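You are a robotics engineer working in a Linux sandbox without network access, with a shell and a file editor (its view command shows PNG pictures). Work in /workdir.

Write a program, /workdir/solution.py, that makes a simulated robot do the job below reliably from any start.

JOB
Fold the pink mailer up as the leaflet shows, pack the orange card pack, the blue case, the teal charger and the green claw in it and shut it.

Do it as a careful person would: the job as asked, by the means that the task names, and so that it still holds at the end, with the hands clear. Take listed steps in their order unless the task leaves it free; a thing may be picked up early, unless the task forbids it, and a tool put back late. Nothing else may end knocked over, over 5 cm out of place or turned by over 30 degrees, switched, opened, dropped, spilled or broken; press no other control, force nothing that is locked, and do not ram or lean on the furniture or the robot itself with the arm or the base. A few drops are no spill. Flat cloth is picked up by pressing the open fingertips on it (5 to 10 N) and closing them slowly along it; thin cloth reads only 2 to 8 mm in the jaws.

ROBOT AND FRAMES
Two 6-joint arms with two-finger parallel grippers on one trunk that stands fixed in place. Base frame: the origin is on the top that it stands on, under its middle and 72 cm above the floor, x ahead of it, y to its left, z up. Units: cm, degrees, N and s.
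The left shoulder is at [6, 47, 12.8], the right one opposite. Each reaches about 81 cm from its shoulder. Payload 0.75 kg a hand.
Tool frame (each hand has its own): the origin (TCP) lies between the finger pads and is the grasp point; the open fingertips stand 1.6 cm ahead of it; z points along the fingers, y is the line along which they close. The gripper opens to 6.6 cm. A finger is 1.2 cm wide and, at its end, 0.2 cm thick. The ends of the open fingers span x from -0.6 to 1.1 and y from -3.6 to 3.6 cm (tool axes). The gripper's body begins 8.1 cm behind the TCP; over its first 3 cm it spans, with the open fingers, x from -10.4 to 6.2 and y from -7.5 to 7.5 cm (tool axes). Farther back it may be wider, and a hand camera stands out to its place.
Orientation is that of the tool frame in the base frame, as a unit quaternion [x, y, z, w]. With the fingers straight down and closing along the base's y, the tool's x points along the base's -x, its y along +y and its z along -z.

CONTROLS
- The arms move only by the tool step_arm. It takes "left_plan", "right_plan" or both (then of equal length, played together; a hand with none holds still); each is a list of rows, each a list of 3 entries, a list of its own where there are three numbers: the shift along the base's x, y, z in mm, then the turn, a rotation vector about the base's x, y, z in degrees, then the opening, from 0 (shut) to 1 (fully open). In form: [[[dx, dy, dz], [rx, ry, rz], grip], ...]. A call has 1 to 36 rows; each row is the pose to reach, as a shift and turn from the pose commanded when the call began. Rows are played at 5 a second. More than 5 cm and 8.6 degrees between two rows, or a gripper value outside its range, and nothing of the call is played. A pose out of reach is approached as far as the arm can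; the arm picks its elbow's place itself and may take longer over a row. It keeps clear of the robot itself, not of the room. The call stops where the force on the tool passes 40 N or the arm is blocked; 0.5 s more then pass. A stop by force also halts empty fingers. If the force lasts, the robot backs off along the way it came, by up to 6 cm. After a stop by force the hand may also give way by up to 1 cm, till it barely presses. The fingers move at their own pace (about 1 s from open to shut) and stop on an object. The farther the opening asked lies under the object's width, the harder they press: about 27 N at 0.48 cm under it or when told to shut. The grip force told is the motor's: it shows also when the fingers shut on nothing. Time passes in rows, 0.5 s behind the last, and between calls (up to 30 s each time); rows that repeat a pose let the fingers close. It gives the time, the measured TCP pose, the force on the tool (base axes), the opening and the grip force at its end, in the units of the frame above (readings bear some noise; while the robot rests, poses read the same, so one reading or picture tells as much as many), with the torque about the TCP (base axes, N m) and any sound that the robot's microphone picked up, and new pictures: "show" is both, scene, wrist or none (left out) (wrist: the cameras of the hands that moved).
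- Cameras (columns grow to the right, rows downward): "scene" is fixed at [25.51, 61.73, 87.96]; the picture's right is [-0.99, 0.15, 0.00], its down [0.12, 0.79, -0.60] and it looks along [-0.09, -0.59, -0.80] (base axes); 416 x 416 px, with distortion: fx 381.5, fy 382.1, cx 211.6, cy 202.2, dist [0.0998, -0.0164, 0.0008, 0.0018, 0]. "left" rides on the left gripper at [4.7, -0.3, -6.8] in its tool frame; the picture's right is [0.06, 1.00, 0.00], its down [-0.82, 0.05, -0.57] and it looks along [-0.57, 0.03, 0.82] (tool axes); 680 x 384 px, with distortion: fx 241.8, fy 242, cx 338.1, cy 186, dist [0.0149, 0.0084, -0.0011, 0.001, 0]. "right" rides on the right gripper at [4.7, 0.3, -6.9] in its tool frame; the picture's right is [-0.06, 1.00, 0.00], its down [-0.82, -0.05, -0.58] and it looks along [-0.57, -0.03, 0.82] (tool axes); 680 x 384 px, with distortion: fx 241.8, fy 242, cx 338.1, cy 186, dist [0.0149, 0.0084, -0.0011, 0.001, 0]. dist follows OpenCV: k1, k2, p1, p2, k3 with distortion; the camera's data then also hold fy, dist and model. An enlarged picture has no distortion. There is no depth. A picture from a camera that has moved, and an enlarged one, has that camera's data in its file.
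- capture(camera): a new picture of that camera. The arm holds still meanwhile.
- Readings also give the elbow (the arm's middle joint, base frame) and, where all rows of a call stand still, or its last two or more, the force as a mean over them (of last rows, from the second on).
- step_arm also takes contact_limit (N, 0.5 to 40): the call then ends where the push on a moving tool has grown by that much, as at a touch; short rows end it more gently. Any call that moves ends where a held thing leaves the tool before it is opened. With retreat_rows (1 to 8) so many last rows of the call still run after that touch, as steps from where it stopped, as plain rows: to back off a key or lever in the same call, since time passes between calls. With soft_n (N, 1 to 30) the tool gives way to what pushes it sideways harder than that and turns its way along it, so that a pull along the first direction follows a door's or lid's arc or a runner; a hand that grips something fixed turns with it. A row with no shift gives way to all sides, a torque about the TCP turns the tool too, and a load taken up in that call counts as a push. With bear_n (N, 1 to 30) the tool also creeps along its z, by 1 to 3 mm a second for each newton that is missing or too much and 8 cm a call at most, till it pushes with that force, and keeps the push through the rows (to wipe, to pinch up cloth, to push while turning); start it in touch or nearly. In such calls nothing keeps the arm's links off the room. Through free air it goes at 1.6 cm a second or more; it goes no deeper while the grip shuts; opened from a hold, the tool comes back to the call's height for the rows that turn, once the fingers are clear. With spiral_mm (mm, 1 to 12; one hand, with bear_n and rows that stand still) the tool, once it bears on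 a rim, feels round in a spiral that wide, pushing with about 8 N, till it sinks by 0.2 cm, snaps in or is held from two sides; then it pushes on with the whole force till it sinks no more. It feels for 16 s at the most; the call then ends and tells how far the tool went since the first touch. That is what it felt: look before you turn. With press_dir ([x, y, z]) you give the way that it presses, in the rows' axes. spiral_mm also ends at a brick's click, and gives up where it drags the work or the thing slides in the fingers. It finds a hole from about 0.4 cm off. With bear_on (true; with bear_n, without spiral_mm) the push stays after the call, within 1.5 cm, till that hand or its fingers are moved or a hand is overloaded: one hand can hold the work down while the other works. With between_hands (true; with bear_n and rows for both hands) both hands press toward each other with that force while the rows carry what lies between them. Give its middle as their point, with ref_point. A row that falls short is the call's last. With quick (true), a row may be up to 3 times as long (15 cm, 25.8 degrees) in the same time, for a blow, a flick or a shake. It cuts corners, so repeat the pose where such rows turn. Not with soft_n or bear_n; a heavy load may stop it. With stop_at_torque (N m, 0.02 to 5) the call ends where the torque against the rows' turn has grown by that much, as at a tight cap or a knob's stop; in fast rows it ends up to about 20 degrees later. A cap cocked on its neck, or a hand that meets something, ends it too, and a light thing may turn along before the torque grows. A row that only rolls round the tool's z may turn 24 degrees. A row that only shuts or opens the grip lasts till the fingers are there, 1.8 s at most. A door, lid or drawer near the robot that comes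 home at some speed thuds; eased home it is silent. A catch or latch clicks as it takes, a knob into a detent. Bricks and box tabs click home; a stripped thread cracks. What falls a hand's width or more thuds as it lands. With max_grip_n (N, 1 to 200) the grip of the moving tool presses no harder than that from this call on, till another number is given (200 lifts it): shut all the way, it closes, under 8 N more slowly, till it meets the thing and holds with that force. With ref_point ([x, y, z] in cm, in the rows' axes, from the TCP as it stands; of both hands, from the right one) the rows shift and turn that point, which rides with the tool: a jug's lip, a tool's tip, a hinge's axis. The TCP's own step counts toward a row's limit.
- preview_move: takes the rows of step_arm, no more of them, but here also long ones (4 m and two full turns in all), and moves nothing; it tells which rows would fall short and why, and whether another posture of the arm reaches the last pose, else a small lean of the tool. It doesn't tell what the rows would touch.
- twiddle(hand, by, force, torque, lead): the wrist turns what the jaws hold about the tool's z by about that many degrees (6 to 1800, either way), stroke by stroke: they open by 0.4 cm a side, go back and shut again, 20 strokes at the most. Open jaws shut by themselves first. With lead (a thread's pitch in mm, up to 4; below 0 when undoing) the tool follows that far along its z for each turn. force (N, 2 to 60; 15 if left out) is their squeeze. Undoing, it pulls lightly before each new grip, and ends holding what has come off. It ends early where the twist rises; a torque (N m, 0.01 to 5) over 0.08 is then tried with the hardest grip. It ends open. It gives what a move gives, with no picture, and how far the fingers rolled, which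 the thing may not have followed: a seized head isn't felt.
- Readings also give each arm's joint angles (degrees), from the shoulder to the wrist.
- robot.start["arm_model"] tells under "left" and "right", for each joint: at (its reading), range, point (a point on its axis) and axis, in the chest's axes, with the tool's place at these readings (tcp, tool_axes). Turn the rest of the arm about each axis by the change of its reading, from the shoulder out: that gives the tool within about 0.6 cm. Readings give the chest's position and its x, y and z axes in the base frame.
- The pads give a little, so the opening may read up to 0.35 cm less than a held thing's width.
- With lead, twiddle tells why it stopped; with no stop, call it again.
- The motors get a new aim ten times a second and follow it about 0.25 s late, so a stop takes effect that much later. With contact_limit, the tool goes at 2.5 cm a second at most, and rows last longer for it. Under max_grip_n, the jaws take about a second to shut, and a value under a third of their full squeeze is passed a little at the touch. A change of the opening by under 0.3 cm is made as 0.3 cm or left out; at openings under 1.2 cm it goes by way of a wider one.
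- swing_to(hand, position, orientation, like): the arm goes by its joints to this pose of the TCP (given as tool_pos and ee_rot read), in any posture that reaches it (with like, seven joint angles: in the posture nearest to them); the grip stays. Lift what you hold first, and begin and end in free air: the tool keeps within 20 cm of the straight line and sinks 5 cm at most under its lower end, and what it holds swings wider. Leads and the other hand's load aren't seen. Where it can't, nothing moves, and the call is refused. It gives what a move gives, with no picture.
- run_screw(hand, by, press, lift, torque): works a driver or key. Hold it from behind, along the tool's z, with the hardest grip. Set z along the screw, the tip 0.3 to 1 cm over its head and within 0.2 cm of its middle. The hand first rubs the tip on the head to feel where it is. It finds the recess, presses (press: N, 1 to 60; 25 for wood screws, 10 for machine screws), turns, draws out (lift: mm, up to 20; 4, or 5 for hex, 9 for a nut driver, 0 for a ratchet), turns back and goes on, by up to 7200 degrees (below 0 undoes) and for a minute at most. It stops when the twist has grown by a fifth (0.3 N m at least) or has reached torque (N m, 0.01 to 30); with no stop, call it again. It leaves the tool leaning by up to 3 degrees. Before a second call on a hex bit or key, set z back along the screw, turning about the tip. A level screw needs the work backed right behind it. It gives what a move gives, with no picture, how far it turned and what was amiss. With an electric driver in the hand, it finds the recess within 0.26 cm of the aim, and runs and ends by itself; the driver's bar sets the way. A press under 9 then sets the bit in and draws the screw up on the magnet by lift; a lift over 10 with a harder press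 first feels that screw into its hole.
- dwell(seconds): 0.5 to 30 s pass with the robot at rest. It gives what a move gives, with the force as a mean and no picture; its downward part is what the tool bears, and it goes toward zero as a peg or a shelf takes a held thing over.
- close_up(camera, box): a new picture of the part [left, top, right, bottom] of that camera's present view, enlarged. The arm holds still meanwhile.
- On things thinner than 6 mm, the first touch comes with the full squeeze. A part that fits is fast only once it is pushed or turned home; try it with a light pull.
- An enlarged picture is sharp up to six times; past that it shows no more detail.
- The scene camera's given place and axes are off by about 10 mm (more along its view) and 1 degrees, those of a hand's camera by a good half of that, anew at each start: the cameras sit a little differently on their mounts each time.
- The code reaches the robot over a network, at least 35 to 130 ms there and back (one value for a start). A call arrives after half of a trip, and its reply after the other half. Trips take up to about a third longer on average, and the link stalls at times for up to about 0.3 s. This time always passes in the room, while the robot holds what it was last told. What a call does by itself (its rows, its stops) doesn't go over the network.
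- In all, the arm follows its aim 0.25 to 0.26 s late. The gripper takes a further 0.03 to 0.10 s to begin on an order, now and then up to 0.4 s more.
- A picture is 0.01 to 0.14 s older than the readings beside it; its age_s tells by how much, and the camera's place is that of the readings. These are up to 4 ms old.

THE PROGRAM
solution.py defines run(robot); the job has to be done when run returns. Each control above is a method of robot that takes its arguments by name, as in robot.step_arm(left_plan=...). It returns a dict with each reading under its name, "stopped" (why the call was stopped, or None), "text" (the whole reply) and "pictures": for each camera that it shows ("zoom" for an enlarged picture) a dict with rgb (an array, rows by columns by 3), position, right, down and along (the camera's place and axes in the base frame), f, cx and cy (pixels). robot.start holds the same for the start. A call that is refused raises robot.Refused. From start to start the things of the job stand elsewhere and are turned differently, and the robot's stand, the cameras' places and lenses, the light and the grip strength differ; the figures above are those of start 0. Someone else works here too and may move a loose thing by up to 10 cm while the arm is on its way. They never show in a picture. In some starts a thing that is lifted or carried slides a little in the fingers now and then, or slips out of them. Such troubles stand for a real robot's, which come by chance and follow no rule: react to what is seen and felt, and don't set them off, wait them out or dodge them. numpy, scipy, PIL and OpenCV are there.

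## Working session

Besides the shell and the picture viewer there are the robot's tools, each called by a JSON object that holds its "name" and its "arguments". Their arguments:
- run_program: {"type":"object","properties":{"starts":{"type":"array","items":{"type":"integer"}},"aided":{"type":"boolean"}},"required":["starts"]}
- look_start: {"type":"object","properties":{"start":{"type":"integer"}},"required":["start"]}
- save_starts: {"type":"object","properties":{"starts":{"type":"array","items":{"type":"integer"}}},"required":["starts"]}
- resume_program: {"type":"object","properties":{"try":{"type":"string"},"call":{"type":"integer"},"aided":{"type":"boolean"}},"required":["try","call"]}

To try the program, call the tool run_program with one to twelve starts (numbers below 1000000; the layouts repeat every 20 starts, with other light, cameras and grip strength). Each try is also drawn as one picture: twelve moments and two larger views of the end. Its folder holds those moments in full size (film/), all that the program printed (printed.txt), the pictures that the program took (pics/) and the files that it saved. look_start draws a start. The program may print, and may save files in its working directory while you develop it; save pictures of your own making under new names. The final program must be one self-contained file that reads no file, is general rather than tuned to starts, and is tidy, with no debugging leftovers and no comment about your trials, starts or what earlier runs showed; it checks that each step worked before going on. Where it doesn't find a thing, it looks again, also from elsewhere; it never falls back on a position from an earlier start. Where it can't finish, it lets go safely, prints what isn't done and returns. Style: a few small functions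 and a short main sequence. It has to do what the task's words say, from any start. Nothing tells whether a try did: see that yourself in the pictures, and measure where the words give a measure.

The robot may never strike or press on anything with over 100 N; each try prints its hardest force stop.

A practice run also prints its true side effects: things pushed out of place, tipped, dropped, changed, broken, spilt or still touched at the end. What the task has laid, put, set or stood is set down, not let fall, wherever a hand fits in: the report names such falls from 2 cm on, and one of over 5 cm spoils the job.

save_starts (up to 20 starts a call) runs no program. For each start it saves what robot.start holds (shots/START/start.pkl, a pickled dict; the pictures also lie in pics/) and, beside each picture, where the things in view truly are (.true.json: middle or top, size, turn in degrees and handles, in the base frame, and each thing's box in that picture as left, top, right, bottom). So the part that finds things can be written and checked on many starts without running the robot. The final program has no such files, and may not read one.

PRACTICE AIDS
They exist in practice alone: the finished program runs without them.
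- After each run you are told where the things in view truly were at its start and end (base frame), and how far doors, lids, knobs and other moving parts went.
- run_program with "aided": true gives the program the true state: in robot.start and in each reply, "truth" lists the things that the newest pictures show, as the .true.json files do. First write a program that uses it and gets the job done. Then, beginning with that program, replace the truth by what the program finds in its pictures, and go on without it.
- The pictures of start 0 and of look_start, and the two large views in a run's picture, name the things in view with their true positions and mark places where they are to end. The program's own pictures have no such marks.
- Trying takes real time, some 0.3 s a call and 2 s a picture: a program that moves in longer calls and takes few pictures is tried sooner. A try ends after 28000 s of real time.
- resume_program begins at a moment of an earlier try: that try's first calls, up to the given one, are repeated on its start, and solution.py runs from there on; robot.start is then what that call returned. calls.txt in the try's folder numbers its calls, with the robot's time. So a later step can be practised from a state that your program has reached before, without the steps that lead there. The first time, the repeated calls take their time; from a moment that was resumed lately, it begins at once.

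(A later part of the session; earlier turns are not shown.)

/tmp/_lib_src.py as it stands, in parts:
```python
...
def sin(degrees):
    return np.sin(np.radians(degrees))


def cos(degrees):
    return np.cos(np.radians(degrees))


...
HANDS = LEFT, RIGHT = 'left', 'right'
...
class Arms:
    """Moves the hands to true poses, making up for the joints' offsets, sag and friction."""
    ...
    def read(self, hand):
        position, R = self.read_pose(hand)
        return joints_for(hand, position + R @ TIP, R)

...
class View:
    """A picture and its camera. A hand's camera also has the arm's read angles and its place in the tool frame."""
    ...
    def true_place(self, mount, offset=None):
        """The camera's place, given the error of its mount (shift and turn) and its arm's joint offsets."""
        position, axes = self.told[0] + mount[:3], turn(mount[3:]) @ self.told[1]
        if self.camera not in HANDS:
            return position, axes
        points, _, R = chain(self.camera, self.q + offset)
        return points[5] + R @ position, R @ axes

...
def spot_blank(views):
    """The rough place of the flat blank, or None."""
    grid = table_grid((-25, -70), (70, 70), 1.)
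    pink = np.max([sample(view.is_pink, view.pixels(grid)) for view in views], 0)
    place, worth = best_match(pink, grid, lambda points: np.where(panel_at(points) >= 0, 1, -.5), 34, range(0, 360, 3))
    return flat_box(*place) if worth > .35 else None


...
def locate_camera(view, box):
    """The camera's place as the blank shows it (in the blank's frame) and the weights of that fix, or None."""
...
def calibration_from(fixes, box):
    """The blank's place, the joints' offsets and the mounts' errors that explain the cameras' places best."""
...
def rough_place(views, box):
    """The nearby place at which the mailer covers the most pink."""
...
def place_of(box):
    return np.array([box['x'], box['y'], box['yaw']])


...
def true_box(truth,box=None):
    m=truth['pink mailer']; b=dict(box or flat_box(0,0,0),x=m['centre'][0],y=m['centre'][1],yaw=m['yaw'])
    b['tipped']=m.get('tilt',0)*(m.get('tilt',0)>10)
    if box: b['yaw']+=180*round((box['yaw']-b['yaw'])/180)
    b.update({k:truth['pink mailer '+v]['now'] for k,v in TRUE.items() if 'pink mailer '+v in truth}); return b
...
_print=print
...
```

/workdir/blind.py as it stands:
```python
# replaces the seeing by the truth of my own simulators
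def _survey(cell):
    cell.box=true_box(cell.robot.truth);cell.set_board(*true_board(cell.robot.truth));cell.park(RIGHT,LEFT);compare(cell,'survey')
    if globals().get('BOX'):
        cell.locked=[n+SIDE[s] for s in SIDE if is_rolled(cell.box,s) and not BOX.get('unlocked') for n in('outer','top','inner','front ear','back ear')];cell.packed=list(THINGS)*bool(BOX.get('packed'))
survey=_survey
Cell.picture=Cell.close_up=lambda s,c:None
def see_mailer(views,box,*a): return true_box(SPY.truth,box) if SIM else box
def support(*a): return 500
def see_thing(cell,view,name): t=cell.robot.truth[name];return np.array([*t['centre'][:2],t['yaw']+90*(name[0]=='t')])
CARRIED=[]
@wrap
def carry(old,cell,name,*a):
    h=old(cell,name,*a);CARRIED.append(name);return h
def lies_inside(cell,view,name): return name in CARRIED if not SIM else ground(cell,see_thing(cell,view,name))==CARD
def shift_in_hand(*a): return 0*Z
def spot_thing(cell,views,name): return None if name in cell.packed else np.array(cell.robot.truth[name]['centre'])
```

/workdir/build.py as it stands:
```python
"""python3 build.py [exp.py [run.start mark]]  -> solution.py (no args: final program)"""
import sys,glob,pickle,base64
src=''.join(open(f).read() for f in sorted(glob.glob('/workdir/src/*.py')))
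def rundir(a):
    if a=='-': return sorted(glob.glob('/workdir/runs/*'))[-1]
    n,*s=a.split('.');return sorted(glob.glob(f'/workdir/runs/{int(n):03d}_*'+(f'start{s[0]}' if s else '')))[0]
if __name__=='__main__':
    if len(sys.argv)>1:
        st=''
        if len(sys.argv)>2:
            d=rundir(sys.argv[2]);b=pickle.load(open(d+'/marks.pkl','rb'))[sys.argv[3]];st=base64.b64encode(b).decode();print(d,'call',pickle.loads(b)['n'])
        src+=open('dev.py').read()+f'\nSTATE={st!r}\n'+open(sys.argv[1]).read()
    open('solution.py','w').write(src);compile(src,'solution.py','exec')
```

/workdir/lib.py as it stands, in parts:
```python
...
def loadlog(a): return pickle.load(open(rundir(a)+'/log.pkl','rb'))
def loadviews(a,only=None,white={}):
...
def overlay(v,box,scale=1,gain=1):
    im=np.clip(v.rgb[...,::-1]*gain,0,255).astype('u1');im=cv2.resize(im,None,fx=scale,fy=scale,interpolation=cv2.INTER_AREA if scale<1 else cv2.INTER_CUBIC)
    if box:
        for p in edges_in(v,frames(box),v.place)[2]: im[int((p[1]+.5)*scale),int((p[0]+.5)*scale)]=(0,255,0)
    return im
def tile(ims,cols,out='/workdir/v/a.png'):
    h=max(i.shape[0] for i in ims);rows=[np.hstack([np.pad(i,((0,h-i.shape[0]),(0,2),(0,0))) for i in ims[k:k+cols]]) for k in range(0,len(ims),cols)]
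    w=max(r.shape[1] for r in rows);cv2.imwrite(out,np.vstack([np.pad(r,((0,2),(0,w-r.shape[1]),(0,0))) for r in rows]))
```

```bash
cd /workdir && cat src/g_pack.py
```

```text
# ---------------------------------------------------------------- the things

# Size, how much its edges are rounded off, hue and its tolerance, how high above its foot the fingertips take it, and
# its x in the mailer. Fingers cannot go down close to a wall, so to make room for the next thing they go down
# between the things at one x and push them apart, ending at another x and this wide.
Thing = namedtuple('Thing', 'size chamfer hue tolerance grip x spread')
THINGS = {'orange card pack': Thing((8.5, 5.2, 2), 0, 25, 15, .45, -4.1, None),
          'blue case': Thing((10.5, 3.9, 2), .4, 222, 20, .45, 4.7, (.65, .65, OPEN)),
          'teal charger': Thing((4, 3.4, 2.2), .25, 176, 20, .55, -.4, (3, 2.35, 3.3)),
          'green claw': Thing((8, 3.7, 3.5), .9, 125, 28, 2, 2.35, None)}
BOARD, PACKED_Y = .6, .3
PACKING_TOOLS = [pointing(bearing, tilt) for bearing in (-90, 90) for tilt in (0, 8, -8, 16, -16)]


def coloured(view, name):
    hue, saturation, value = view.hsv
    return (abs(hue - THINGS[name].hue) < THINGS[name].tolerance) & (saturation > .36) & (value > 24)


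def spot_board(views):
    """The place of the dark board that the things lie on, or None."""
    def shape(points):
        beyond = np.maximum(abs(points[..., 0]) - 16, abs(points[..., 1]) - 8)
        return np.select([beyond < -2, beyond < 0, beyond < 1.5], [.3, 1, -1.3])

    grid, maps = table_grid((-15, -60), (70, 60), .5, BOARD), []
    for view in views:
        pixels, value = view.pixels(grid), view.hsv[2]
        white = np.percentile(sample(value, pixels)[view.shows(pixels)], 85) if view.shows(pixels).any() else 1
        thing = np.any([coloured(view, name) for name in THINGS], 0)
        score = np.select([thing, view.is_pink | (value > .62 * white), value > .22 * white], [2, -1, 1])
        maps.append(sample(score, pixels))
    patches = [cv2.blur(sum(sample(coloured(view, name), view.pixels(grid)) for view in views), (3, 3)) > .6 for name in THINGS]
    among_things = np.uint8(sum(distance_transform_edt(~patch) < 34 for patch in patches if patch.any()) + 0 * maps[0] > 2)
    place, worth = best_match(np.sum(maps, 0) / (np.count_nonzero(maps, 0) + .3), grid, shape, 20, range(0, 180, 2), among_things)
    return place if worth > .5 else None


def spot_thing(cell, views, name):
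    """The rough place of a thing on the table, or None."""
    grid = table_grid((-10, -60), (70, 60), .5, 2)
    votes = sum(cv2.blur(sample(coloured(view, name), view.pixels(grid)), (7, 7)) for view in views)
    votes = (votes - cv2.blur(votes, (31, 31))) * (cell.inland(grid) > 1)
    best = (votes / (1 + np.linalg.norm(grid - cell.board * [1, 1, 0], axis=-1) / 40)).argmax()
    return grid.reshape(-1, 3)[best] if votes.flat[best] > .4 else None


def fit_thing(view, name, near, placing, guesses):
    """The numbers x for which a block of the thing's size, with the axes and middle placing(x), fills the thing's outline; or None.
    Part of the thing may be hidden, so the block may reach beyond the outline in some directions."""
    def errors(x):
        R, middle = placing(x)
        beyond = ((view.pixels(corners @ R.T + middle) @ directions).max(0) - extent) / scale
        return np.where(beyond > 0, .3 * np.tanh(beyond / .3) * in_picture, beyond)

    size, chamfer = THINGS[name][:2]
    corners = np.array([corner * (size - chamfer * cut) for corner in product((-.5, .5), repeat=3) for cut in 2 - 2 * np.eye(3)])
    directions = np.array([cos(np.arange(0, 360, 10)), sin(np.arange(0, 360, 10))])
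    scale = view.scale(near)
    pixels = np.argwhere(cv2.morphologyEx(np.uint8(coloured(view, name)), cv2.MORPH_OPEN, np.ones((3, 3))))[:, ::-1]
    pixels = pixels[np.linalg.norm(pixels - view.pixels(near), axis=1) < (size[0] + 1) * scale]
    if len(pixels) < .3 * size[0] * size[1] * scale ** 2:
        return None
    chroma = (view.hsv[1] * view.hsv[2])[pixels[:, 1], pixels[:, 0]]
    pixels = pixels[chroma > .3 * np.percentile(chroma, 70)]        # without its glow on what is near
    extent = (pixels @ directions).max(0)
    in_picture = (pixels[~view.shows(pixels)] @ directions).max(0, initial=-np.inf) < extent - 3
    best = min((least_squares(errors, guess, loss='soft_l1', f_scale=.2, x_scale=[1, 1, 15]) for guess in guesses), key=lambda fit: fit.cost)
    return best.x if best.fun.min() > -1 and (in_picture & (abs(best.fun) < .22)).sum() > max(5, .4 * in_picture.sum()) else None


def ground(cell, place):
    """The height of what a thing at this place lies on."""
    def within(middle, half):
        return (abs(((place - middle) @ turn(middle[2] * Z))[:2]) < half).all()

    return BOARD if within(cell.board, (16, 8)) else CARD if within(place_of(cell.box), (OUTER_X, WALL_Y)) else 0


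def see_thing(cell, view, name):
    """The place (x, y, yaw) of a thing that lies in view, or None."""
    def placing(place):
        return turn(place[2] * Z), [*place[:2], ground(cell, near) + THINGS[name].size[2] / 2]

    near = spot_thing(cell, [view], name)
    return None if near is None else fit_thing(view, name, near, placing, [[*near[:2], yaw] for yaw in range(10, 180, 30)])


def lies_inside(cell, view, name):
    grid = table_grid((-9.5, -6), (9.6, 6.1), .25, 2) @ turn(cell.box['yaw'] * Z).T + place_of(cell.box) * [1, 1, 0]
    return sample(coloured(view, name), view.pixels(grid)).sum() * .25 ** 2 > 4


def find_thing(cell, name):
    """Look for a thing around the board and the mailer, from several sides. Gives its place (None in the mailer) and the view."""
    for attempt, share in product(range(3), (0, 1, .5)):
        target = (cell.board + share * (place_of(cell.box) - cell.board)) * [1, 1, 0]
        hand = min(HANDS, key=lambda hand: np.linalg.norm(target - SHOULDER[hand]))
        cell.park(OTHER[hand])
        watch(cell, hand, target, attempt=attempt + len(cell.setbacks))
        view = cell.picture(hand)
        if lies_inside(cell, view, name):
            return None, view
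        if (found := see_thing(cell, view, name)) is not None:
            return found, view
    raise Failed(f'the {name} is nowhere to be seen')


def setting_down(name, R, shift=0 * Z):
    """The poses over and at a thing's place in the mailer, if it hangs shifted from its proper place in the fingers."""
    thing = THINGS[name]
    return [Pose([thing.x, PACKED_Y, CARD + thing.grip + height] - shift, R, thing.size[1] - 1.5) for height in (10, 3, 0)]


def lower(arms, hand, pose):
    """Feel the way down to a pose. Gives the height above it at which something is in the way, or 0."""
    for height in 3.6, 2.7, 1.8, .9, 0:
        arms.follow(hand, [pose._replace(tip=pose.tip + height * Z, step=.7 if height > 3 else .3)])
        if (reached := arms.pose(hand).tip[2] - pose.tip[2]) > height + .55:
            return reached
    return 0


def making_room(start, end, width):
    def stroke(arms, hand, path):
        arms.follow(hand, [path[-1]._replace(gap=0)] if lower(arms, hand, path[0]) > 1 else path[1:])

    return Work([[Pose(np.array([x, PACKED_Y, z]), R, gap, step=.1 if z < 1 else STEADY)
                  for x, z, gap in [(start, 10, 0), (start, .9, 0), *[(end, .9, width)] * 4, (end, 1.9, width - 1.5), (end, 10, width - 1.5)]]
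                 for R in PACKING_TOOLS], stroke=stroke)


def shift_in_hand(cell, hand, name):
    """How far a thing that is held over the mailer has slid in the fingers, in the mailer's axes."""
    def placing(x):
        return R @ turn(x[2] * X) @ turn(90 * Z), middle + R @ [0, *x[:2]]

    R, middle = turn(cell.box['yaw'] * Z), cell.arms.pose(hand).tip + (THINGS[name].size[2] / 2 - THINGS[name].grip) * Z
    found = fit_thing(cell.picture(hand), name, middle, placing, [[.1, .1, tilt] for tilt in (-30, 5, 30)])
    return 0 * Z if found is None else np.array([0, np.clip(found[0], -2, 2), np.clip(found[1] + .3, -1.5, 0)])


def picking_up(cell, hand, name, place, R):
    """The easier of two paths that pick a thing up so that it can be set down with the tool axes R, and its strain."""
    (_, width, height), grip = THINGS[name].size, THINGS[name].grip + .6 * (1 + R[2, 2])
    tip, wide, held = (ground(cell, place) + grip) * Z, min(OPEN, width + 2.2), width - 1.5
    path = [Pose(tip - 9 * R[:, 2], R, OPEN), Pose(tip + (height + .7 - grip) * R[:, 2] / R[2, 2], R, wide), Pose(tip, R, wide, step=CREEP)]
    path += [Pose(tip, R, wide)] + [Pose(tip, R, held)] * 4
    places = place + [[0, 0, 90], [0, 0, -90]]
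    costs = strain(cell, hand, path, places)
    path = [at_place(places[costs.argmin()], pose) for pose in path]
    away = .9 * unit((path[-1].tip - SHOULDER[hand]) * [1, 1, 0]) * (distance(swept(path), BASES[hand]).min() < 9)
    return path + [Pose(path[-1].tip + away + up * Z, path[-1].R, held, step=step) for up, step in ((.6, .3), (3, SLOW), (7, STEADY))], costs.min()


def pick_up(cell, hand, name, place, R):
    """Come down on the thing in two stages, with a look at each in case it has been moved; then take it."""
    cell.park(OTHER[hand])
    stage = 0
    for _ in range(9):
        path, cost = picking_up(cell, hand, name, place, R)
        if cost == np.inf:
            break
        if stage == 2:
            cell.arms.follow(hand, path[1:])
            if is_loaded(cell, hand):
                return path
            break
        cell.travel(hand, path[0])
        cell.arms.follow(hand, path[1:1 + stage])
        if (seen := see_thing(cell, cell.picture(hand), name)) is None:
            break
        seen[2] -= 180 * np.round((seen[2] - place[2]) / 180)
        if (abs((seen - place) @ turn(place[2] * Z)) > [(2, 2, 17), (1.5, .8, 17)][stage]).any():
            cell.arms.follow(hand, path[:1])
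            place, stage = seen, 0
        else:
            place, stage = (seen, place)[stage], stage + 1
    raise Failed(f'the {name} could not be picked up')


def is_loaded(cell, hand):
    return cell.arms.pose(hand).gap > 1.5 and cell.arms.reading[hand + '_grasp_force'] > 3


def put_down(cell, hand, path):
    """Set down what the hand holds by going backward along a path that would pick it up."""
    now = cell.arms.aimed(hand)
    cell.arms.follow(hand, [Pose(now.tip + max(0, 10 - now.tip[2]) * Z, now.R, now.gap, step=SLOW)])
    cell.travel(hand, path[-1], load=True)
    cell.arms.follow(hand, [pose._replace(step=.3) for pose in path[:2:-1]] + path[3:4] * 3 + path[1::-1])


def low_parts(hand, paths):
    """Balls for those parts of an arm that cannot pass over the open lid as it picks a thing up on these paths."""
    balls = np.vstack([arm_balls(hand, joints_for(hand, *path[2][:2]), OPEN) for path in paths])
    return balls[balls[:, 2] - balls[:, 3] < END['tuck'] - WALL_Y + 1]


def bring_nearer(cell, name, place, view):
    """With a leaning hand, take a thing that an upright one cannot reach to a free part of the board."""
    def cost(hand, tilt, where):
        path, effort = picking_up(cell, hand, name, where, pointing(90, tilt))
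        return effort + abs(tilt) / 100 + 3 * (distance(swept(path), card).min() < 1)

    card = box_balls(cell.box)
    others = [spot for other in THINGS if other != name and (spot := spot_thing(cell, [view], other)) is not None]
    goals = [cell.board + turn(cell.board[2] * Z) @ [x, 0, yaw] for x in range(-12, 13, 3) for yaw in (60, 90, 120)]
    options = [(cost(hand, tilt, place) + cost(hand, tilt, goal) + min(cost(next_hand, 0, goal) for next_hand in HANDS), hand, tilt, goal)
               for goal in goals if all(np.linalg.norm((goal - spot)[:2]) > 8 for spot in others)
               for hand, tilt in product(HANDS, range(-40, 57, 8)) if cost(hand, tilt, place) < np.inf]
    total, hand, tilt, goal = min(options, key=lambda option: option[0], default=[np.inf] * 4)
    if total == np.inf:
        raise Failed(f'the {name} is out of reach')
    paths = [picking_up(cell, hand, name, where, pointing(90, tilt))[0] for where in (place, goal)]
    work = packing_work(cell, name, goal) or Work([setting_down(name, R) for R in PACKING_TOOLS])
    arrange(cell, work._replace(spared=low_parts(hand, paths)))
    pick_up(cell, hand, name, place, pointing(90, tilt))
    put_down(cell, hand, paths[1])


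def packing_work(cell, name, place):
    """The work of setting the thing down for the hand that has it easier, or None if it is hard for both."""
    best = 1.7 + len(cell.setbacks), None
    for hand in HANDS:
        picks = [(*picking_up(cell, hand, name, place, R), R) for R in PACKING_TOOLS]
        costs = [effort + 3 * (1 + R[2, 2]) for _, effort, R in picks]
        if min(costs) < best[0]:
            picks = [pick for pick, cost in zip(picks, costs) if cost < min(costs) + .4]
            work = Work([setting_down(name, R) for *_, R in picks], hands=[hand], spared=low_parts(hand, [path for path, *_ in picks]))
            best = min(best, (min(costs) + difficulty(cell, work) / 3, work), key=lambda option: option[0])
    return best[1]


def carry(cell, name, place, work):
    """Take a thing to its place in the mailer. It may come to lie on another, as long as the lid will still shut."""
    plan, (_, width, height) = arrange(cell, work), THINGS[name].size
    hand, R = plan.worker, plan.path[0].R
    picked = pick_up(cell, hand, name, place, R)
    try:
        cell.travel(hand, on_box(cell, plan.path)[0], load=True)
        glance(cell)
        if not is_loaded(cell, hand):
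            raise Failed(f'the {name} has slipped out')
        shift = shift_in_hand(cell, hand, name)
        for x in THINGS[name].x, 0, 4, -4:
            over, _, down = on_box(cell, setting_down(name, R, shift + (THINGS[name].x - x) * X))
            cell.arms.follow(hand, [over])
            if (above := lower(cell.arms, hand, down)) + height < 5.9:
                break
            cell.arms.follow(hand, [over])
        else:
            raise Failed(f'the {name} does not go down in the mailer')
    except Failed:
        if is_loaded(cell, hand):
            put_down(cell, hand, picked)
        raise
    cell.arms.follow(hand, [Pose(down.tip + (above + up) * Z, down.R, gap, step=SLOW)
                            for up, gap in [(0, down.gap), *[(0, width + .8)] * 4, (height + .8, width + .8)]] + [over._replace(gap=width + .8)])
    return hand


def pack(cell, name):
    place, view = find_thing(cell, name)
    if place is not None and packing_work(cell, name, place) is None:
        bring_nearer(cell, name, place, view)
        place, view = find_thing(cell, name)
    if place is not None and (work := packing_work(cell, name, place)):
        view = cell.picture(carry(cell, name, place, work))
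    if lies_inside(cell, view, name):
        cell.packed.append(name)
    look(cell)
```

```bash
cd /workdir && cat lib.py dev.py e0.py fk.sh ed.py; cat t17.py; ls runs/049_start119 runs/049_start119/pics; cat runs/049_start119/notes.txt | head -30
```

```text
"""offline access to the program's functions and to runs"""
import build,glob,json
_src=build.src+open('/workdir/dev.py').read();open('/tmp/_lib_src.py','w').write(_src)
exec(compile(_src,'/tmp/_lib_src.py','exec'))
from build import rundir
def loadlog(a): return pickle.load(open(rundir(a)+'/log.pkl','rb'))
def loadviews(a,only=None,white={}):
    d=rundir(a);arms=Arms.__new__(Arms);out=[]
    L=loadlog(a);files=sorted((f for f in glob.glob(d+'/pics/*.png') if '/000_' not in f),key=lambda f:int(f.split('/')[-1].split('_')[0]));k=len(files)-sum(len(e['pictures']) for e in L[1:]);truth={}
    for e in L:
        if 'left_tool_pos' in e: arms.reading=e
        for t in e.get('truth',[]): truth[t['name']]=t
        if e['call']=='start': continue
        for c,p in e['pictures'].items():
            f=files[k];k+=1;assert f.endswith(c+'.png'),(f,c)
            if only is not None and e['n'] not in only: continue
            v=View(dict(p,rgb=cv2.imread(f)[...,::-1]),'scene' if c=='zoom' else c,arms,white.get(c,1));v.e=e;v.file=f;v.truth=dict(truth);v.reading=arms.reading
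            v.place=v.true_place(e['mounts'][v.camera],e['offset'].get(v.camera));out.append(v)
    return out
def overlay(v,box,scale=1,gain=1):
    im=np.clip(v.rgb[...,::-1]*gain,0,255).astype('u1');im=cv2.resize(im,None,fx=scale,fy=scale,interpolation=cv2.INTER_AREA if scale<1 else cv2.INTER_CUBIC)
    if box:
        for p in edges_in(v,frames(box),v.place)[2]: im[int((p[1]+.5)*scale),int((p[0]+.5)*scale)]=(0,255,0)
    return im
def tile(ims,cols,out='/workdir/v/a.png'):
    h=max(i.shape[0] for i in ims);rows=[np.hstack([np.pad(i,((0,h-i.shape[0]),(0,2),(0,0))) for i in ims[k:k+cols]]) for k in range(0,len(ims),cols)]
    w=max(r.shape[1] for r in rows);cv2.imwrite(out,np.vstack([np.pad(r,((0,2),(0,w-r.shape[1]),(0,0))) for r in rows]))


# ======== development harness (not in the final program)
import pickle, base64, sys, time, traceback
np.set_printoptions(precision=2, suppress=True, linewidth=200)
class Spy:
    def __init__(s, robot, n=0):
        s.r=robot; s.start=robot.start; s.Refused=robot.Refused; s.log=[]; s.n=n; s.tag=''; s.cell=None; s.marks={}
        s.truth={t['name']:t for t in robot.start.get('truth',[])}
        s.log.append(s.strip('start',robot.start))
    def strip(s,name,r):
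        e={k:v for k,v in r.items() if k!='pictures'}
        e.update(call=name,n=s.n,tag=s.tag,pictures={c:{k:v for k,v in p.items() if k!='rgb'} for c,p in (r.get('pictures') or {}).items()})
        if s.cell:
            e['aim']={h:tuple(s.cell.arms.aim[h]) for h in HANDS}; e['offset']=dict(s.cell.arms.offset); e['box']=dict(s.cell.box or {}); e['mounts']=dict(s.cell.mounts)
        return e
    def __getattr__(s,name):
        def call(**kw):
            r=getattr(s.r,name)(**kw); s.n+=1
            for t in r.get('truth',[]): s.truth[t['name']]=t
            s.log.append(s.strip(name,r)); return r
        return call
TRUE={'front':'front wall','back':'back wall','lid':'lid','tuck':'tuck flap'}
for _n,_s in(('+','right'),('-','left')):
    TRUE.update({'outer'+_n:_s+' outer wall','top'+_n:_s+' wall top','inner'+_n:_s+' inner wall','front ear'+_n:_s+' front ear','back ear'+_n:_s+' back ear','wing'+_n:_s+' lid wing'})
def true_box(truth,box=None):
    m=truth['pink mailer']; b=dict(box or flat_box(0,0,0),x=m['centre'][0],y=m['centre'][1],yaw=m['yaw'])
    b['tipped']=m.get('tilt',0)*(m.get('tilt',0)>10)
    if box: b['yaw']+=180*round((box['yaw']-b['yaw'])/180)
    b.update({k:truth['pink mailer '+v]['now'] for k,v in TRUE.items() if 'pink mailer '+v in truth}); return b
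def tag(cell,t): cell.robot.tag=t
def note(cell,*a): cell.robot.notes.append(' '.join(map(str,(cell.robot.n,*a))))
def mark(cell):
    a={k:v for k,v in vars(cell.arms).items() if k not in('robot','reading')}; a['aim']={h:tuple(v) for h,v in a['aim'].items()}
    a['reading']={k:v for k,v in cell.arms.reading.items() if k not in('pictures','truth','text')}
    c={k:v for k,v in vars(cell).items() if k not in('robot','arms','scene','furniture')}
    cell.robot.marks[str(cell.robot.n)]=pickle.dumps(dict(n=cell.robot.n,arms=a,cell=c,scene=cell.robot.scene_meta,truth=cell.robot.truth))
_job,_init=run,Cell.__init__
def _resumed_init(cell,spy):
    st=spy.state
    if st:
        cell.arms=Arms.__new__(Arms); vars(cell.arms).update(clicks=0,last_moved=LEFT,adrift=set()); vars(cell).update(unsure=[],locked=[],packed=[])
        cell.white=dict.fromkeys([*HANDS,'scene'],1); vars(cell).update(st['cell'],setbacks=[]); cell.box.setdefault('tipped',0); vars(cell.arms).update(st["arms"]); cell.arms.adrift=set(HANDS) if cell.arms.adrift is True else cell.arms.adrift or set()
        cell.arms.aim={h:Posture(*v) for h,v in cell.arms.aim.items()}; cell.robot=cell.arms.robot=spy; spy.scene_meta=st['scene']
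        cell.scene=View(dict(st['scene'],rgb=np.zeros((416,416,3))),'scene',cell.arms); spy.truth={**st['truth'],**spy.truth}
        cell.set_board(*(cell.board if hasattr(cell,'board') else true_board(spy.truth)))
    else:
        spy.scene_meta=spy.log[0]['pictures']['scene']; _init(cell,spy)
    spy.cell=cell
Cell.__init__=_resumed_init
def run(robot):
    st=pickle.loads(base64.b64decode(STATE)) if STATE else None
    spy=Spy(robot,st['n'] if st else 0);spy.state=st;spy.notes=[];spy.op='';globals()['SPY']=spy
    try: _job(spy)
    except Enough: pass
    except Exception as e:
        print(' < '.join(f'{f.name}:{f.lineno}' for f in traceback.extract_tb(e.__traceback__)[::-1][:5]),repr(e)[:300])
    finally:
        pickle.dump(spy.log,open('log.pkl','wb')); pickle.dump(spy.marks,open('marks.pkl','wb')); open('notes.txt','w').write('\n'.join(spy.notes)+'\n')
class Enough(Exception): pass
_print=print
def print(*a,**k):
    if 'SPY' in globals() and not globals().get('LOUD'):
        SPY.notes.append(' '.join(map(str,(SPY.n,'!!',*a))))
        if not str(a[0]).startswith('Stopped') and ' < ' not in str(a[0]): return
    _print(*a,**k)
def true_board(truth):
    b=truth['small work board'];d=np.array(truth['teal charger']['centre'])-truth['orange card pack']['centre'];yaw=b['yaw']-90
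    return b['centre'][0],b['centre'][1],yaw+(180 if d@turn(yaw*Z)[:,0]<0 else 0)
def short(n): return ''.join(w[0] for w in n.split())+(n[-1] if n[-1] in '+-' else n[1:2])
def items(cell):
    T=cell.robot.truth;b=true_box(T,cell.box);R=turn(b['yaw']*Z)
    return ' | '.join(n[0]+' %.1f %.1f %.1f %d t%d'%(*((np.array(T[n]['centre'])-[b['x'],b['y'],0])@R),(T[n]['yaw']-b['yaw'])%180,T[n]['tilt']) for n in THINGS if n in T)
def wrap(f):
    old=globals()[f.__name__]
    return lambda *a,**k:f(old,*a,**k)
def compare(cell,what):
    spy=cell.robot;b=cell.box;old=vars(spy).get('old',{});spy.old=dict(b)
    if 'pink mailer' not in spy.truth: return note(cell,what,place_of(b).round(1),*[f'{short(k)}{b[k]:.0f}' for k in TRUE if abs(b[k]-old.get(k,0))>4])
    fresh={t['name'] for e in spy.log[-3:] for t in e.get('truth',[])};t=true_box(spy.truth,b)
    note(cell,what,'%.0f %.0f %.0f'%tuple(place_of(b)),'e %.1f %.1f %.0f'%tuple(place_of(b)-place_of(t)),
         *['ti%.0f(%.0f)'%(b['tipped'],t['tipped'])]*bool(b['tipped'] or t['tipped']),*[f'{short(k)}{b[k]:.0f}'+(f'({t[k]:.0f})' if 'pink mailer '+v in fresh else '(?)') for k,v in TRUE.items() if abs(b[k]-old.get(k,0))>4 or ('pink mailer '+v in fresh and abs(b[k]-t[k])>4)])
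@wrap
def survey(old,cell):
    if cell.box: return
    old(cell);compare(cell,'survey');mark(cell)
    if 'small work board' in cell.robot.truth: note(cell,'board',cell.board,np.array(true_board(cell.robot.truth)))
@wrap
def look(old,cell):
    tag(cell,'')
    try: old(cell)
    finally: compare(cell,'  look')
    mark(cell)
@wrap
def glance(old,cell):
    b=cell.box
    try: old(cell)
    finally:
        if cell.box is not b: compare(cell,'  GLANCE')
@wrap
def see_to(old,cell,step,is_done,act,**k):
    if globals().get('UNTIL') and UNTIL in step: raise Enough
    if is_done(): return
    note(cell,'==',step,'t%.0f'%cell.arms.reading['clock']);op=cell.robot.op;cell.robot.op=short(step.split(' the ')[-1])
    old(cell,step,is_done,act,**k);mark(cell);cell.robot.op=op
    if step.startswith(('pack','mak')) and 'pink mailer' in cell.robot.truth: note(cell,'  ',items(cell))
@wrap
def lock_side(old,cell,side):
    if 'outer'+SIDE[side] not in cell.locked: old(cell,side);mark(cell)
@wrap
def slide(old,cell,way):
    note(cell,'  slide','%.0f %.0f %.0f'%tuple(way[-1]));op=cell.robot.op;cell.robot.op='slide'
    try: old(cell,way)
    finally: cell.robot.op=op
@wrap
def arrange(old,cell,work):
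    p=old(cell,work)
    note(cell,'  plan %.2f'%p.cost,p.worker[0],'p',[i for i,q in enumerate(work.paths) if q is p.path],'h',[i for i,q in enumerate(work.holds) if q is p.hold]);return p
@wrap
def best_drag(old,cell,goal):
    way,holds=old(cell,goal);note(cell,'  way',len(way),'%.1f'%clear_places(cell,way,[shaped(cell.box)])[1:].min(),*[h[0] for h in holds]);return way,holds
@wrap
def put_down(old,cell,hand,path):
    note(cell,'  put',hand[0],'%.0f %.0f tilt%.0f'%(*path[3].tip[:2],np.degrees(np.arccos(-path[3].R[2,2]))));old(cell,hand,path)
    if globals().get('FAKE'): FAKE(cell,path)
_travel,_move=Cell.travel,Arms.move
def _tagged(cell,hand,*a,**k):
    tag(cell,'');_travel(cell,hand,*a,**k);tag(cell,cell.robot.op+' '+hand[0])
def _fine(arms,paths,**k):
    n=globals().get('EVERY',{}).get(arms.robot.tag[:-2],999) if len(paths)==1 else 999
    for i in range(0,len([*paths.values()][0]),n): _move(arms,{h:p[i:i+n] for h,p in paths.items()},**k)
Cell.travel,Arms.move=_tagged,_fine

#!/bin/bash
export OMP_NUM_THREADS=1 OPENBLAS_NUM_THREADS=1
printf '%s\n' "$@" | xargs -P2 -n1 python3 /workdir/fake.py 2>&1 | grep -v ^Stopped | sort -n
def sub(p,*pairs):
    s=open(p).read()
    for a,b in pairs:
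        assert s.count(a)==1,(p,a,s.count(a));s=s.replace(a,b)
    open(p,'w').write(s)
def redef(p,name,new):
    """replace a top-level def (or class) by new text"""
    import re
    s=open(p).read();m=re.search(r'^(def|class) '+name+r'\b.*?(?=^\S|\Z)',s,re.S|re.M)
    old=m.group(0).rstrip('\n');assert s.count(old)==1
    open(p,'w').write(s.replace(old+'\n\n\n','') if not new else s.replace(old,new.strip('\n')))
"""board spotting on the survey pictures of runs"""
exec(open('/workdir/lib.py').read())
for d in sorted(glob.glob('runs/04[346]_start*')):
    r=d[6:8]+'.'+d.split('start')[1];L=loadlog(r);T={t['name']:t for e in L[:60] for t in e.get('truth',[])}
    V=loadviews(r,only=range(66));V=[v for v in V if v.e['n']<=min([e['n'] for e in L if e.get('box') and e['offset']['left'].any()]+[66])]
    for v in V: v.place=v.true_place(L[-1]['mounts'][v.camera],L[-1]['offset'].get(v.camera))
    b=np.array(true_board(T));f=lambda p:None if p is None else ((np.array(p)-b+90)%180-90).round(1)
    _print(r,f(spot_board(V)),end=' ')
runs/049_start119:
calls.txt
film
film.png
log.pkl
marks.pkl
notes.txt
pics
printed.txt
solution.py

runs/049_start119/pics:
000_left.json
000_left.png
000_right.json
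000_right.png
000_scene.json
000_scene.png
006_scene.json
006_scene.png
007_zoom.json
007_zoom.png
6 !! Stopped: the left hand cannot get a view of the mailer. Not done: fold the mailer, pack the orange card pack, pack the blue case, pack the teal charger, pack the green claw, shut the mailer.
```

```bash
cd /workdir && ls shots | head -80; cat dbg.py; cat fake.py | head -150
```

```text
0
1
10
11
12
13
14
15
16
17
18
19
2
3
4
5
6
7
8
9
exec(open('/workdir/fake.py').read().split("if __name__")[0])
def restore(st,n):
    marks=pickle.load(open(f'/workdir/sim/f{st}/marks.pkl','rb'));k=max((int(k) for k in marks if int(k)<=n));s=pickle.loads(marks[str(k)])
    spy=Spy(Fake(st),s['n']);spy.state=s;spy.notes=[];spy.op='';globals()['SPY']=spy
    return Cell(spy)
def why(cell,way):
    holds=[bearing_down(hold, 5) for hold in holding_front(cell.box, (-3, 3), cell.box['front'] + 3)]
    _print(way[:6].round(1))
    for hand in HANDS:
        R = turn(way[:, 2:] * Z)
        tips = np.array([R @ hold[-1].tip for hold in holds]) + way * [1, 1, 0]
        q = joints_for(hand, tips, np.array([R @ hold[-1].R for hold in holds]))
        balls = arm_balls(hand, q, 0)
        local = np.concatenate([(balls[..., :3] - way[:, None] * [1, 1, 0]) @ R, balls[..., 3:]], -1)[:, :, 8:]
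        a=leeway(q)[:,:3].min(1);b=distance(balls, cell.furniture).min(-1)[:,:3].min(1);c=distance(local, raised(shaped(cell.box))).min(-1)[:,:3].min(1)
        _print(hand,tips[0,0],'\n',a.round(),'\n',b.round(1),'\n',c.round(1))
def map_of(cell,extra=(),out='/workdir/v/a.png'):
    im=np.full((500,700,3),255,'u1');P=lambda p:(int(350-p[1]*5),int(370-p[0]*5))
    g=table_grid((-26,-70),(74,70),.4)
    for p in g[abs(cell.inland(g))<.2]: cv2.circle(im,P(p),0,(0,0,0))
    for b in np.vstack([cell.furniture[cell.furniture[:,2]<9],*BASES.values()]): cv2.circle(im,P(b),int(b[3]*5),(120,120,120),1)
    for bx,c in zip([cell.box,*extra],[(200,0,200),(0,160,0),(200,0,0),(0,0,200)]):
        for b in box_balls(bx): cv2.circle(im,P(b),1+int(b[2]>1),c,-1)
    cv2.imwrite(out,im)
def explain(cell,work):
    global arms_room
    old=arms_room;seen=[]
    def spy(cell,place,worker,*a):
        r=list(old(cell,place,worker,*a));seen.append((min(r),worker[0],place.round(),np.round(r,1)));return r
    arms_room=spy
    try: p=choose(cell,work,.4);_print('plan',p.cost,p.way[-1])
    except Failed as f: _print(f)
    arms_room=old;_print(len(seen))
    for s in sorted(seen,key=lambda s:-s[0])[:6]: _print(*s[1:])
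def real(r,n):
    marks=pickle.load(open(rundir(r)+'/marks.pkl','rb'));s=pickle.loads(marks[str(max(int(k) for k in marks if int(k)<=n))])
    spy=Spy(Fake(int(r.split('.')[1])),s['n']);spy.state=s;spy.notes=[];spy.op='';globals()['SPY']=spy
    return Cell(spy)
def qs(cell,hand,path,place): return np.degrees([joints_for(hand,*at_place(place,p)[:2]) for p in path])
def breakdown(cell,work,n=8):
    """best candidates by region, with what blocks them"""
    global arms_room
    old=arms_room;seen={}
    def spy(cell,place,worker,path,hold,card):
        key=worker,round(place[2]/40)
        if key not in seen and len(seen)<n:
            r=list(old(cell,place,worker,path,hold,card));seen[key]=1;o=''
            for h,p in (worker,path),(OTHER[worker],ends(hold)):
                if p: q=qs(cell,h,p,place);k=awkwardness(np.radians(q)).argmax();o+=' %s %.1f %s'%(h[0],strain(cell,h,p,place[None])[0],q[k].round().astype(int))
            _print(place.round(),'p',[i for i,q in enumerate(work.paths) if q is path],o,np.round(r,1))
        return old(cell,place,worker,path,hold,card)
    arms_room=spy
    try:
        p=choose(cell,work,.4);_print('plan %.2f'%p.cost,p.way[-1]);seen.clear();list(spy(cell,p.way[-1],*p[2:],raised(shaped(cell.box))))
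    except Failed as f: _print(f)
    arms_room=old
"""python3 fake.py starts: the whole program on a robot that just goes where it is told"""
exec(open('/workdir/lib.py').read());exec(open('/workdir/blind.py').read())
import os
SIM=False;STATE=''
def FAKE(cell,path):
    n=[n for n in THINGS if n not in cell.packed][0];cell.robot.truth[n].update(centre=list(path[3].tip),yaw=bearing_of(path[3].R[:,1])+90*(n[0]!='t'))
class Fake:
    class Refused(Exception): pass
    def __init__(s,start):
        s.start=pickle.load(open(f'/workdir/shots/{start%20}/start.pkl','rb'))
        s.start['truth']=[t for c in('scene','left','right') for t in json.load(open(f'/workdir/shots/{start%20}/pics/000_{c}.true.json'))['things']]
        s.cmd={h:(np.array(s.start[h+'_tool_pos']),Rotation.from_quat(s.start[h+'_ee_rot']).as_matrix()) for h in HANDS};s.grip={h:1 for h in HANDS};s.t=0
    def reply(s,heard=None):
        r=dict(stopped=None,clock=s.t,text='',heard=heard)
        for h in HANDS: r.update({h+'_tool_pos':s.cmd[h][0],h+'_ee_rot':Rotation.from_matrix(s.cmd[h][1]).as_quat(),h+'_finger_gap':max(.3,s.grip[h]*OPEN),h+'_grasp_force':20*(s.grip[h]<.7),h+'_joint angles':[0]*7,h+'_wrist_force':[0,0,0]})
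        return r
    def step_arm(s,**kw):
        for h in HANDS:
            if h+'_plan' in kw: p,r,s.grip[h]=kw[h+'_plan'][-1];s.cmd[h]=s.cmd[h][0]+np.array(p)/10,turn(r)@s.cmd[h][1];n=len(kw[h+'_plan'])
        s.t+=.6+.2*n;return s.reply('click, click' if kw.get('max_grip_n')==8 else None)
    def swing_to(s,hand,position,orientation,like): s.cmd[hand]=np.array(position),Rotation.from_quat(orientation).as_matrix();return s.reply()
if __name__=='__main__':
  for st in sys.argv[1:]:
    os.makedirs(f'/workdir/sim/f{st}',exist_ok=True);os.chdir(f'/workdir/sim/f{st}');t=time.time();r=Fake(int(st));run(r);o=''
    for l in SPY.notes:
        w=l.split()[1:]
        if w[0]=='==': o+=' '+short(' '.join(w[1:-1]).split(' the ')[-1])+':'
        if w[0]=='slide': o+='[%s]'%' '.join(w[1:])
        if w[0]=='way' and float(w[2])<.5: o+='~'+w[2]
        if w[0]=='put': o+='{%s}'%' '.join(w[1:])
        if w[0]=='plan': o+=w[2]+w[1][:3]
        if w[0]=='!!': o+='<'+' '.join(w[1:]).split(': ')[-1][:22]+'>'
        if w[0]=='survey': o+='(%s)'%' '.join(w[1:4])
    _print(st,o,'| %d calls %.0f s, cpu %.0f'%(SPY.n,r.t,time.time()-t),flush=True)
```

```bash
cd /workdir && cat > t24.py <<'E'
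"""rough blank spotting on the first scene picture of all runs"""
exec(open('/workdir/lib.py').read())
ims=[]
for d in sorted(glob.glob('runs/04[34689]_start*')):
    r=d[6:8]+'.'+d.split('start')[1]
    try: L=loadlog(r)
    except Exception as e: continue
    T={t['name']:t for e in L[:8] for t in e.get('truth',[])}
    try: V=[v for v in loadviews(r,only=range(12)) if v.file.endswith('scene.png')][:1]
    except AssertionError: 
        arms=Arms.__new__(Arms);e=[e for e in L[1:] if 'scene' in e['pictures']][0]
        V=[View(dict(e['pictures']['scene'],rgb=cv2.imread(sorted(glob.glob(d+'/pics/*_scene.png'))[1])[...,::-1]),'scene',arms)]
    if not V or 'pink mailer' not in T: continue
    V[0].place=V[0].told
    b=spot_blank(V)
    if b is None: _print(r,None);continue
    t=true_box(T,b)
    e=(place_of(b)-place_of(t)).round(1)
    _print(r,e,V[0].told[0].round(),'<<<' if np.hypot(*e[:2])>3 else '')
    if r=='49.119': tile([overlay(V[0],b,2)],1)
E
python3 t24.py
```

```text
43.40 [ 2.8  1.  -2. ] [101. -86. 122.] 
43.41 [-2.5 -0.7 -1. ] [-12. -59.  83.] 
43.42 [-1.8 -2.3  0. ] [74. 45. 71.] 
43.43 [0.5 1.8 1. ] [ 43. -54.  91.] 
43.44 [0.8 0.  0. ] [70. 13. 84.] 
43.46 [ 3.  -1.6  2. ] [106. -14. 104.] <<<
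43.47 [-2.7  1.4  1. ] [123. -15.  88.] <<<
43.49 [ 1.8 -1.   2. ] [94. -8. 59.] 
43.51 [ 1.6 -2.   1. ] [113.  -6. 102.] 
43.52 [ 0.2 -0.3 -1. ] [ 67. -51.  83.] 
43.53 [ 1.  -0.7  1. ] [ 42. -53. 134.] 
43.59 [-0.6 -0.3  1. ] [ 35. -27. 101.] 
44.60 [ 0.8 -2.   1. ] [45. 54. 93.] 
44.61 [ 0.5 -0.7 -1. ] [85.  8. 83.] 
44.62 [ 0.2 -3.3  0. ] [61. 41. 85.] <<<
44.63 [1.5 1.8 1. ] [57. 30. 90.] 
44.64 [-1.2 -1.   0. ] [74.  2. 85.] 
44.65 [1.2 0.4 2. ] [101. -17. 111.] 
44.68 [-1.7  2.4  0. ] [ 113. -115.   99.] 
44.69 [0.8 0.  2. ] [68.  1. 87.] 
44.71 [ 2.6  0.  -2. ] [97. -3. 66.] 
44.74 [-0.9 -1.2  2. ] [-10. -56.  86.] 
44.76 [-0.1  0.4 -1. ] [-30. -60.  71.] 
44.78 [-3.3  2.1  1. ] [  23. -168.  157.] <<<
46.81 [-1.5 -0.7 -1. ] [96. 10. 70.] 
46.82 [-0.8 -0.3  0. ] [ 37. -57.  92.] 
46.83 [-0.5 -2.2  1. ] [ 42. -57.  90.] 
46.84 [-0.2  0.   0. ] [69. 17. 83.] 
46.85 [ 1.2  0.4 -1. ] [ 26. -25. 105.] 
46.86 [-1.   1.4 -1. ] [-38. -76.  97.] 
46.87 [-0.7  1.4  1. ] [ -15. -137.  110.] 
46.89 [ 1.8  2.  -1. ] [ 28. -23. 103.] 
46.94 [ 0.1 -2.2  2. ] [73.  8. 81.] 
46.96 [-3.1 -1.6 -1. ] [ 84. -19.  73.] <<<
46.98 [1.7 0.1 1. ] [71. 18. 86.] 
46.99 [-1.6  0.7  1. ] [ 30. -29. 102.] 
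48.100 [-3.2  0.  -2. ] [106. -76. 123.] <<<
48.101 [ 1.5 -0.7 -1. ] [118. -17. 153.] 
48.103 [ 0.5  4.8 -2. ] [  85. -181.  127.] <<<
48.105 [-0.8 -0.6  2. ] [94. -8. 67.] 
48.106 [ 2.   0.4 -1. ] [-21. -60.  70.] 
48.107 [ 0.3 -1.6  1. ] [  -8. -111.  140.] 
48.109 [-2.2  0.  -1. ] [69. -9. 88.] 
48.110 [-1.  -0.7 -2. ] [ 40. -58.  89.] 
48.111 [-0.4  2.   1. ] [  26. -104.   95.] 
48.112 [ 3.2 -0.3 -1. ] [ 38.  -2. 110.] <<<
48.113 [4.  1.3 1. ] [ 95. -13.  74.] <<<
48.117 [-0.6  0.9 -1. ] [-14. -56.  83.] 
49.102 [-1.8 -0.3  0. ] [ 37. -57.  93.] 
49.104 [0.8 0.  0. ] [67. 15. 86.] 
49.108 [-0.7  2.4  0. ] [ 71. -49.  83.] 
49.114 [ 0.1  0.8 -1. ] [ 83. -16.  75.] 
49.115 [ 2.5 -0.4  1. ] [88. 65. 91.] 
49.116 [-2.1  2.4  2. ] [ -42. -131.  107.] <<<
49.118 [-0.3  4.1  4. ] [ -4. -66.  76.] <<<
49.119 [-6.6 -1.3  1. ] [ 99. -17.  33.] <<<
49.124 [ 0.8 -1.   0. ] [72. 13. 83.] 
49.125 [0.2 2.4 2. ] [-19. -55.  84.] 
49.129 [-1.2  0.   2. ] [ 99.   0. 110.] 
49.139 [0.4 0.7 1. ] [ 28. -24. 103.] 
```

View /workdir/v/a.png

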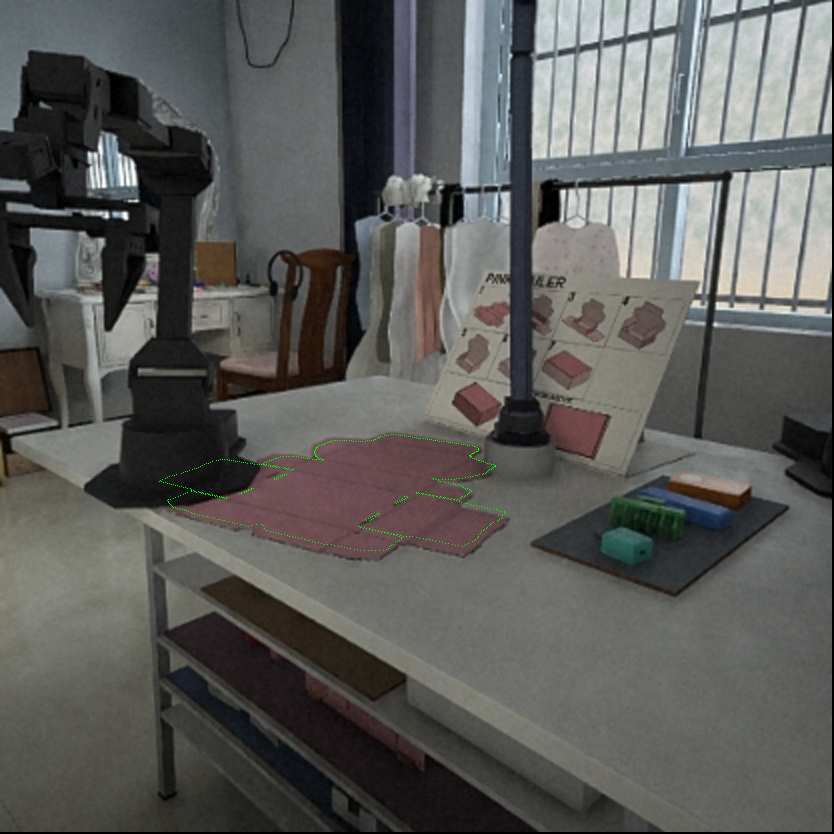

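```bash
cd /workdir && cat > t25.py <<'E'
"""calibration from a rough place that is far off"""
exec(open('/workdir/lib.py').read())
rng=np.random.default_rng(0)
for r in sys.argv[1:]:
    L=loadlog(r);T={t['name']:t for e in L[:60] for t in e.get('truth',[])}
    n1=min([e['n'] for e in L if e.get('box') and e['offset']['left'].any()])
    V=[v for v in loadviews(r,only=range(n1)) if v.e.get('box')]
    fin=[e for e in L if e['n']==n1][0];b0=V[0].e['box']
    a=rng.uniform(0,360);o=r+' '
    for shift,rough in (0,1),(8,0),(8,1):
        box=dict(b0,x=b0['x']+shift*cos(a),y=b0['y']+shift*sin(a));mounts={c:np.zeros(6) for c in (*HANDS,'scene')};off={h:np.zeros(6) for h in HANDS}
        for v in V: v.place=v.true_place(mounts[v.camera],off.get(v.camera))
        if rough: box=rough_place(V[1:],box);o+='r%s '%(place_of(box)-place_of(fin['box'])).round(1)
        for _ in range(2):
            for v in V: v.place=v.true_place(mounts[v.camera],off.get(v.camera))
            fixes=[(v,f) for v in V if (f:=locate_camera(v,box if v.camera!='scene' or not rough else rough_place([v],box)))]
            o+='%s'%'/'.join(str(sum(v.camera==c for v,_ in fixes)) for c in (*HANDS,'scene'))+' '
            if not fixes: break
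            box,off,mounts=calibration_from(fixes,box)
        o+='e%.2f %.2f %.2f | '%(abs(place_of(box)-place_of(fin['box'])).max(),max(np.degrees(abs(off[h]-fin['offset'][h])).max() for h in HANDS),abs(mounts['scene']-fin['mounts']['scene']).max())
    _print(o,flush=True)
E
export OMP_NUM_THREADS=1 OPENBLAS_NUM_THREADS=1; (timeout 500 python3 t25.py 49.139 49.118 48.103 48.113 46.96 > /tmp/a1.txt 2>&1 &) ; timeout 500 python3 t25.py 46.99 49.116 44.78 49.114 48.100; sleep 5; cat /tmp/a1.txt
```

```text
46.99 r[-0.6 -0.6  0.7] 9/9/1 9/9/1 e0.00 0.00 0.01 | 6/3/1 9/9/1 e0.00 0.00 0.03 | r[ 0.2 -0.7  0.7] 9/9/1 9/9/1 e0.00 0.00 0.03 | 
49.116 r[ 1.   1.  -3.7] 9/9/1 9/9/1 e0.00 0.00 0.00 | 0/0/1 8/9/1 e0.01 0.04 0.02 | r[ 0.  -0.1 -3.7] 9/9/1 9/9/1 e0.00 0.00 0.00 | 
44.78 r[ 0.1 -0.9 -4.8] 9/9/1 9/9/1 e0.00 0.00 0.00 | 9/9/1 9/9/1 e0.00 0.00 0.04 | r[ 0.3 -0.4 -4.8] 9/9/1 9/9/1 e0.00 0.00 0.00 | 
49.114 r[ 0.4  1.1 -0.1] 9/9/1 9/9/1 e0.00 0.00 0.00 | 1/4/0 9/9/1 e0.00 0.00 0.01 | r[ 0.9  0.4 -0.1] 9/9/1 9/9/1 e0.00 0.00 0.00 | 
48.100 r[-0.3  0.3 -1.2] 9/9/1 9/9/1 e0.00 0.00 0.00 | 3/2/1 9/9/1 e0.00 0.00 0.01 | r[-0.2  0.4 -1.2] 9/9/1 9/9/1 e0.00 0.00 0.00 | 
49.139 r[-0.  -0.8  0.7] 9/9/1 9/9/1 e0.00 0.00 0.02 | 8/7/1 9/9/1 e0.00 0.00 0.05 | r[-0.7 -0.8  0.7] 9/9/1 9/9/1 e0.00 0.00 0.02 | 
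49.118 r[ 1.6 -0.5 -1.8] 9/9/1 9/9/1 e0.00 0.00 0.01 | 0/0/0 e11.92 2.47 1.79 | r[ 2.1  1.4 -1.8] 9/9/1 9/9/1 e0.00 0.00 0.00 | 
48.103 r[ 1.6 -3.2 -2.8] 9/9/1 9/9/1 e0.00 0.00 0.00 | 0/0/0 e7.87 3.05 3.30 | r[ 0.4 -2.7 -2.8] 9/9/1 9/9/1 e0.00 0.00 0.00 | 
48.113 r[-1.  -1.9 -5.2] 9/9/1 9/9/1 e0.00 0.00 0.00 | 1/0/0 9/9/1 e0.00 0.00 0.01 | r[ 1.  -1.1  0.8] 9/9/1 9/9/1 e0.00 0.00 0.00 | 
46.96 r[ 0.   0.  -6.7] 9/9/1 9/9/1 e0.00 0.00 0.00 | 1/1/0 9/9/1 e0.00 0.00 0.03 | r[ 0.1  0.2 -6.7] 9/9/1 9/9/1 e0.00 0.00 0.00 | 
```

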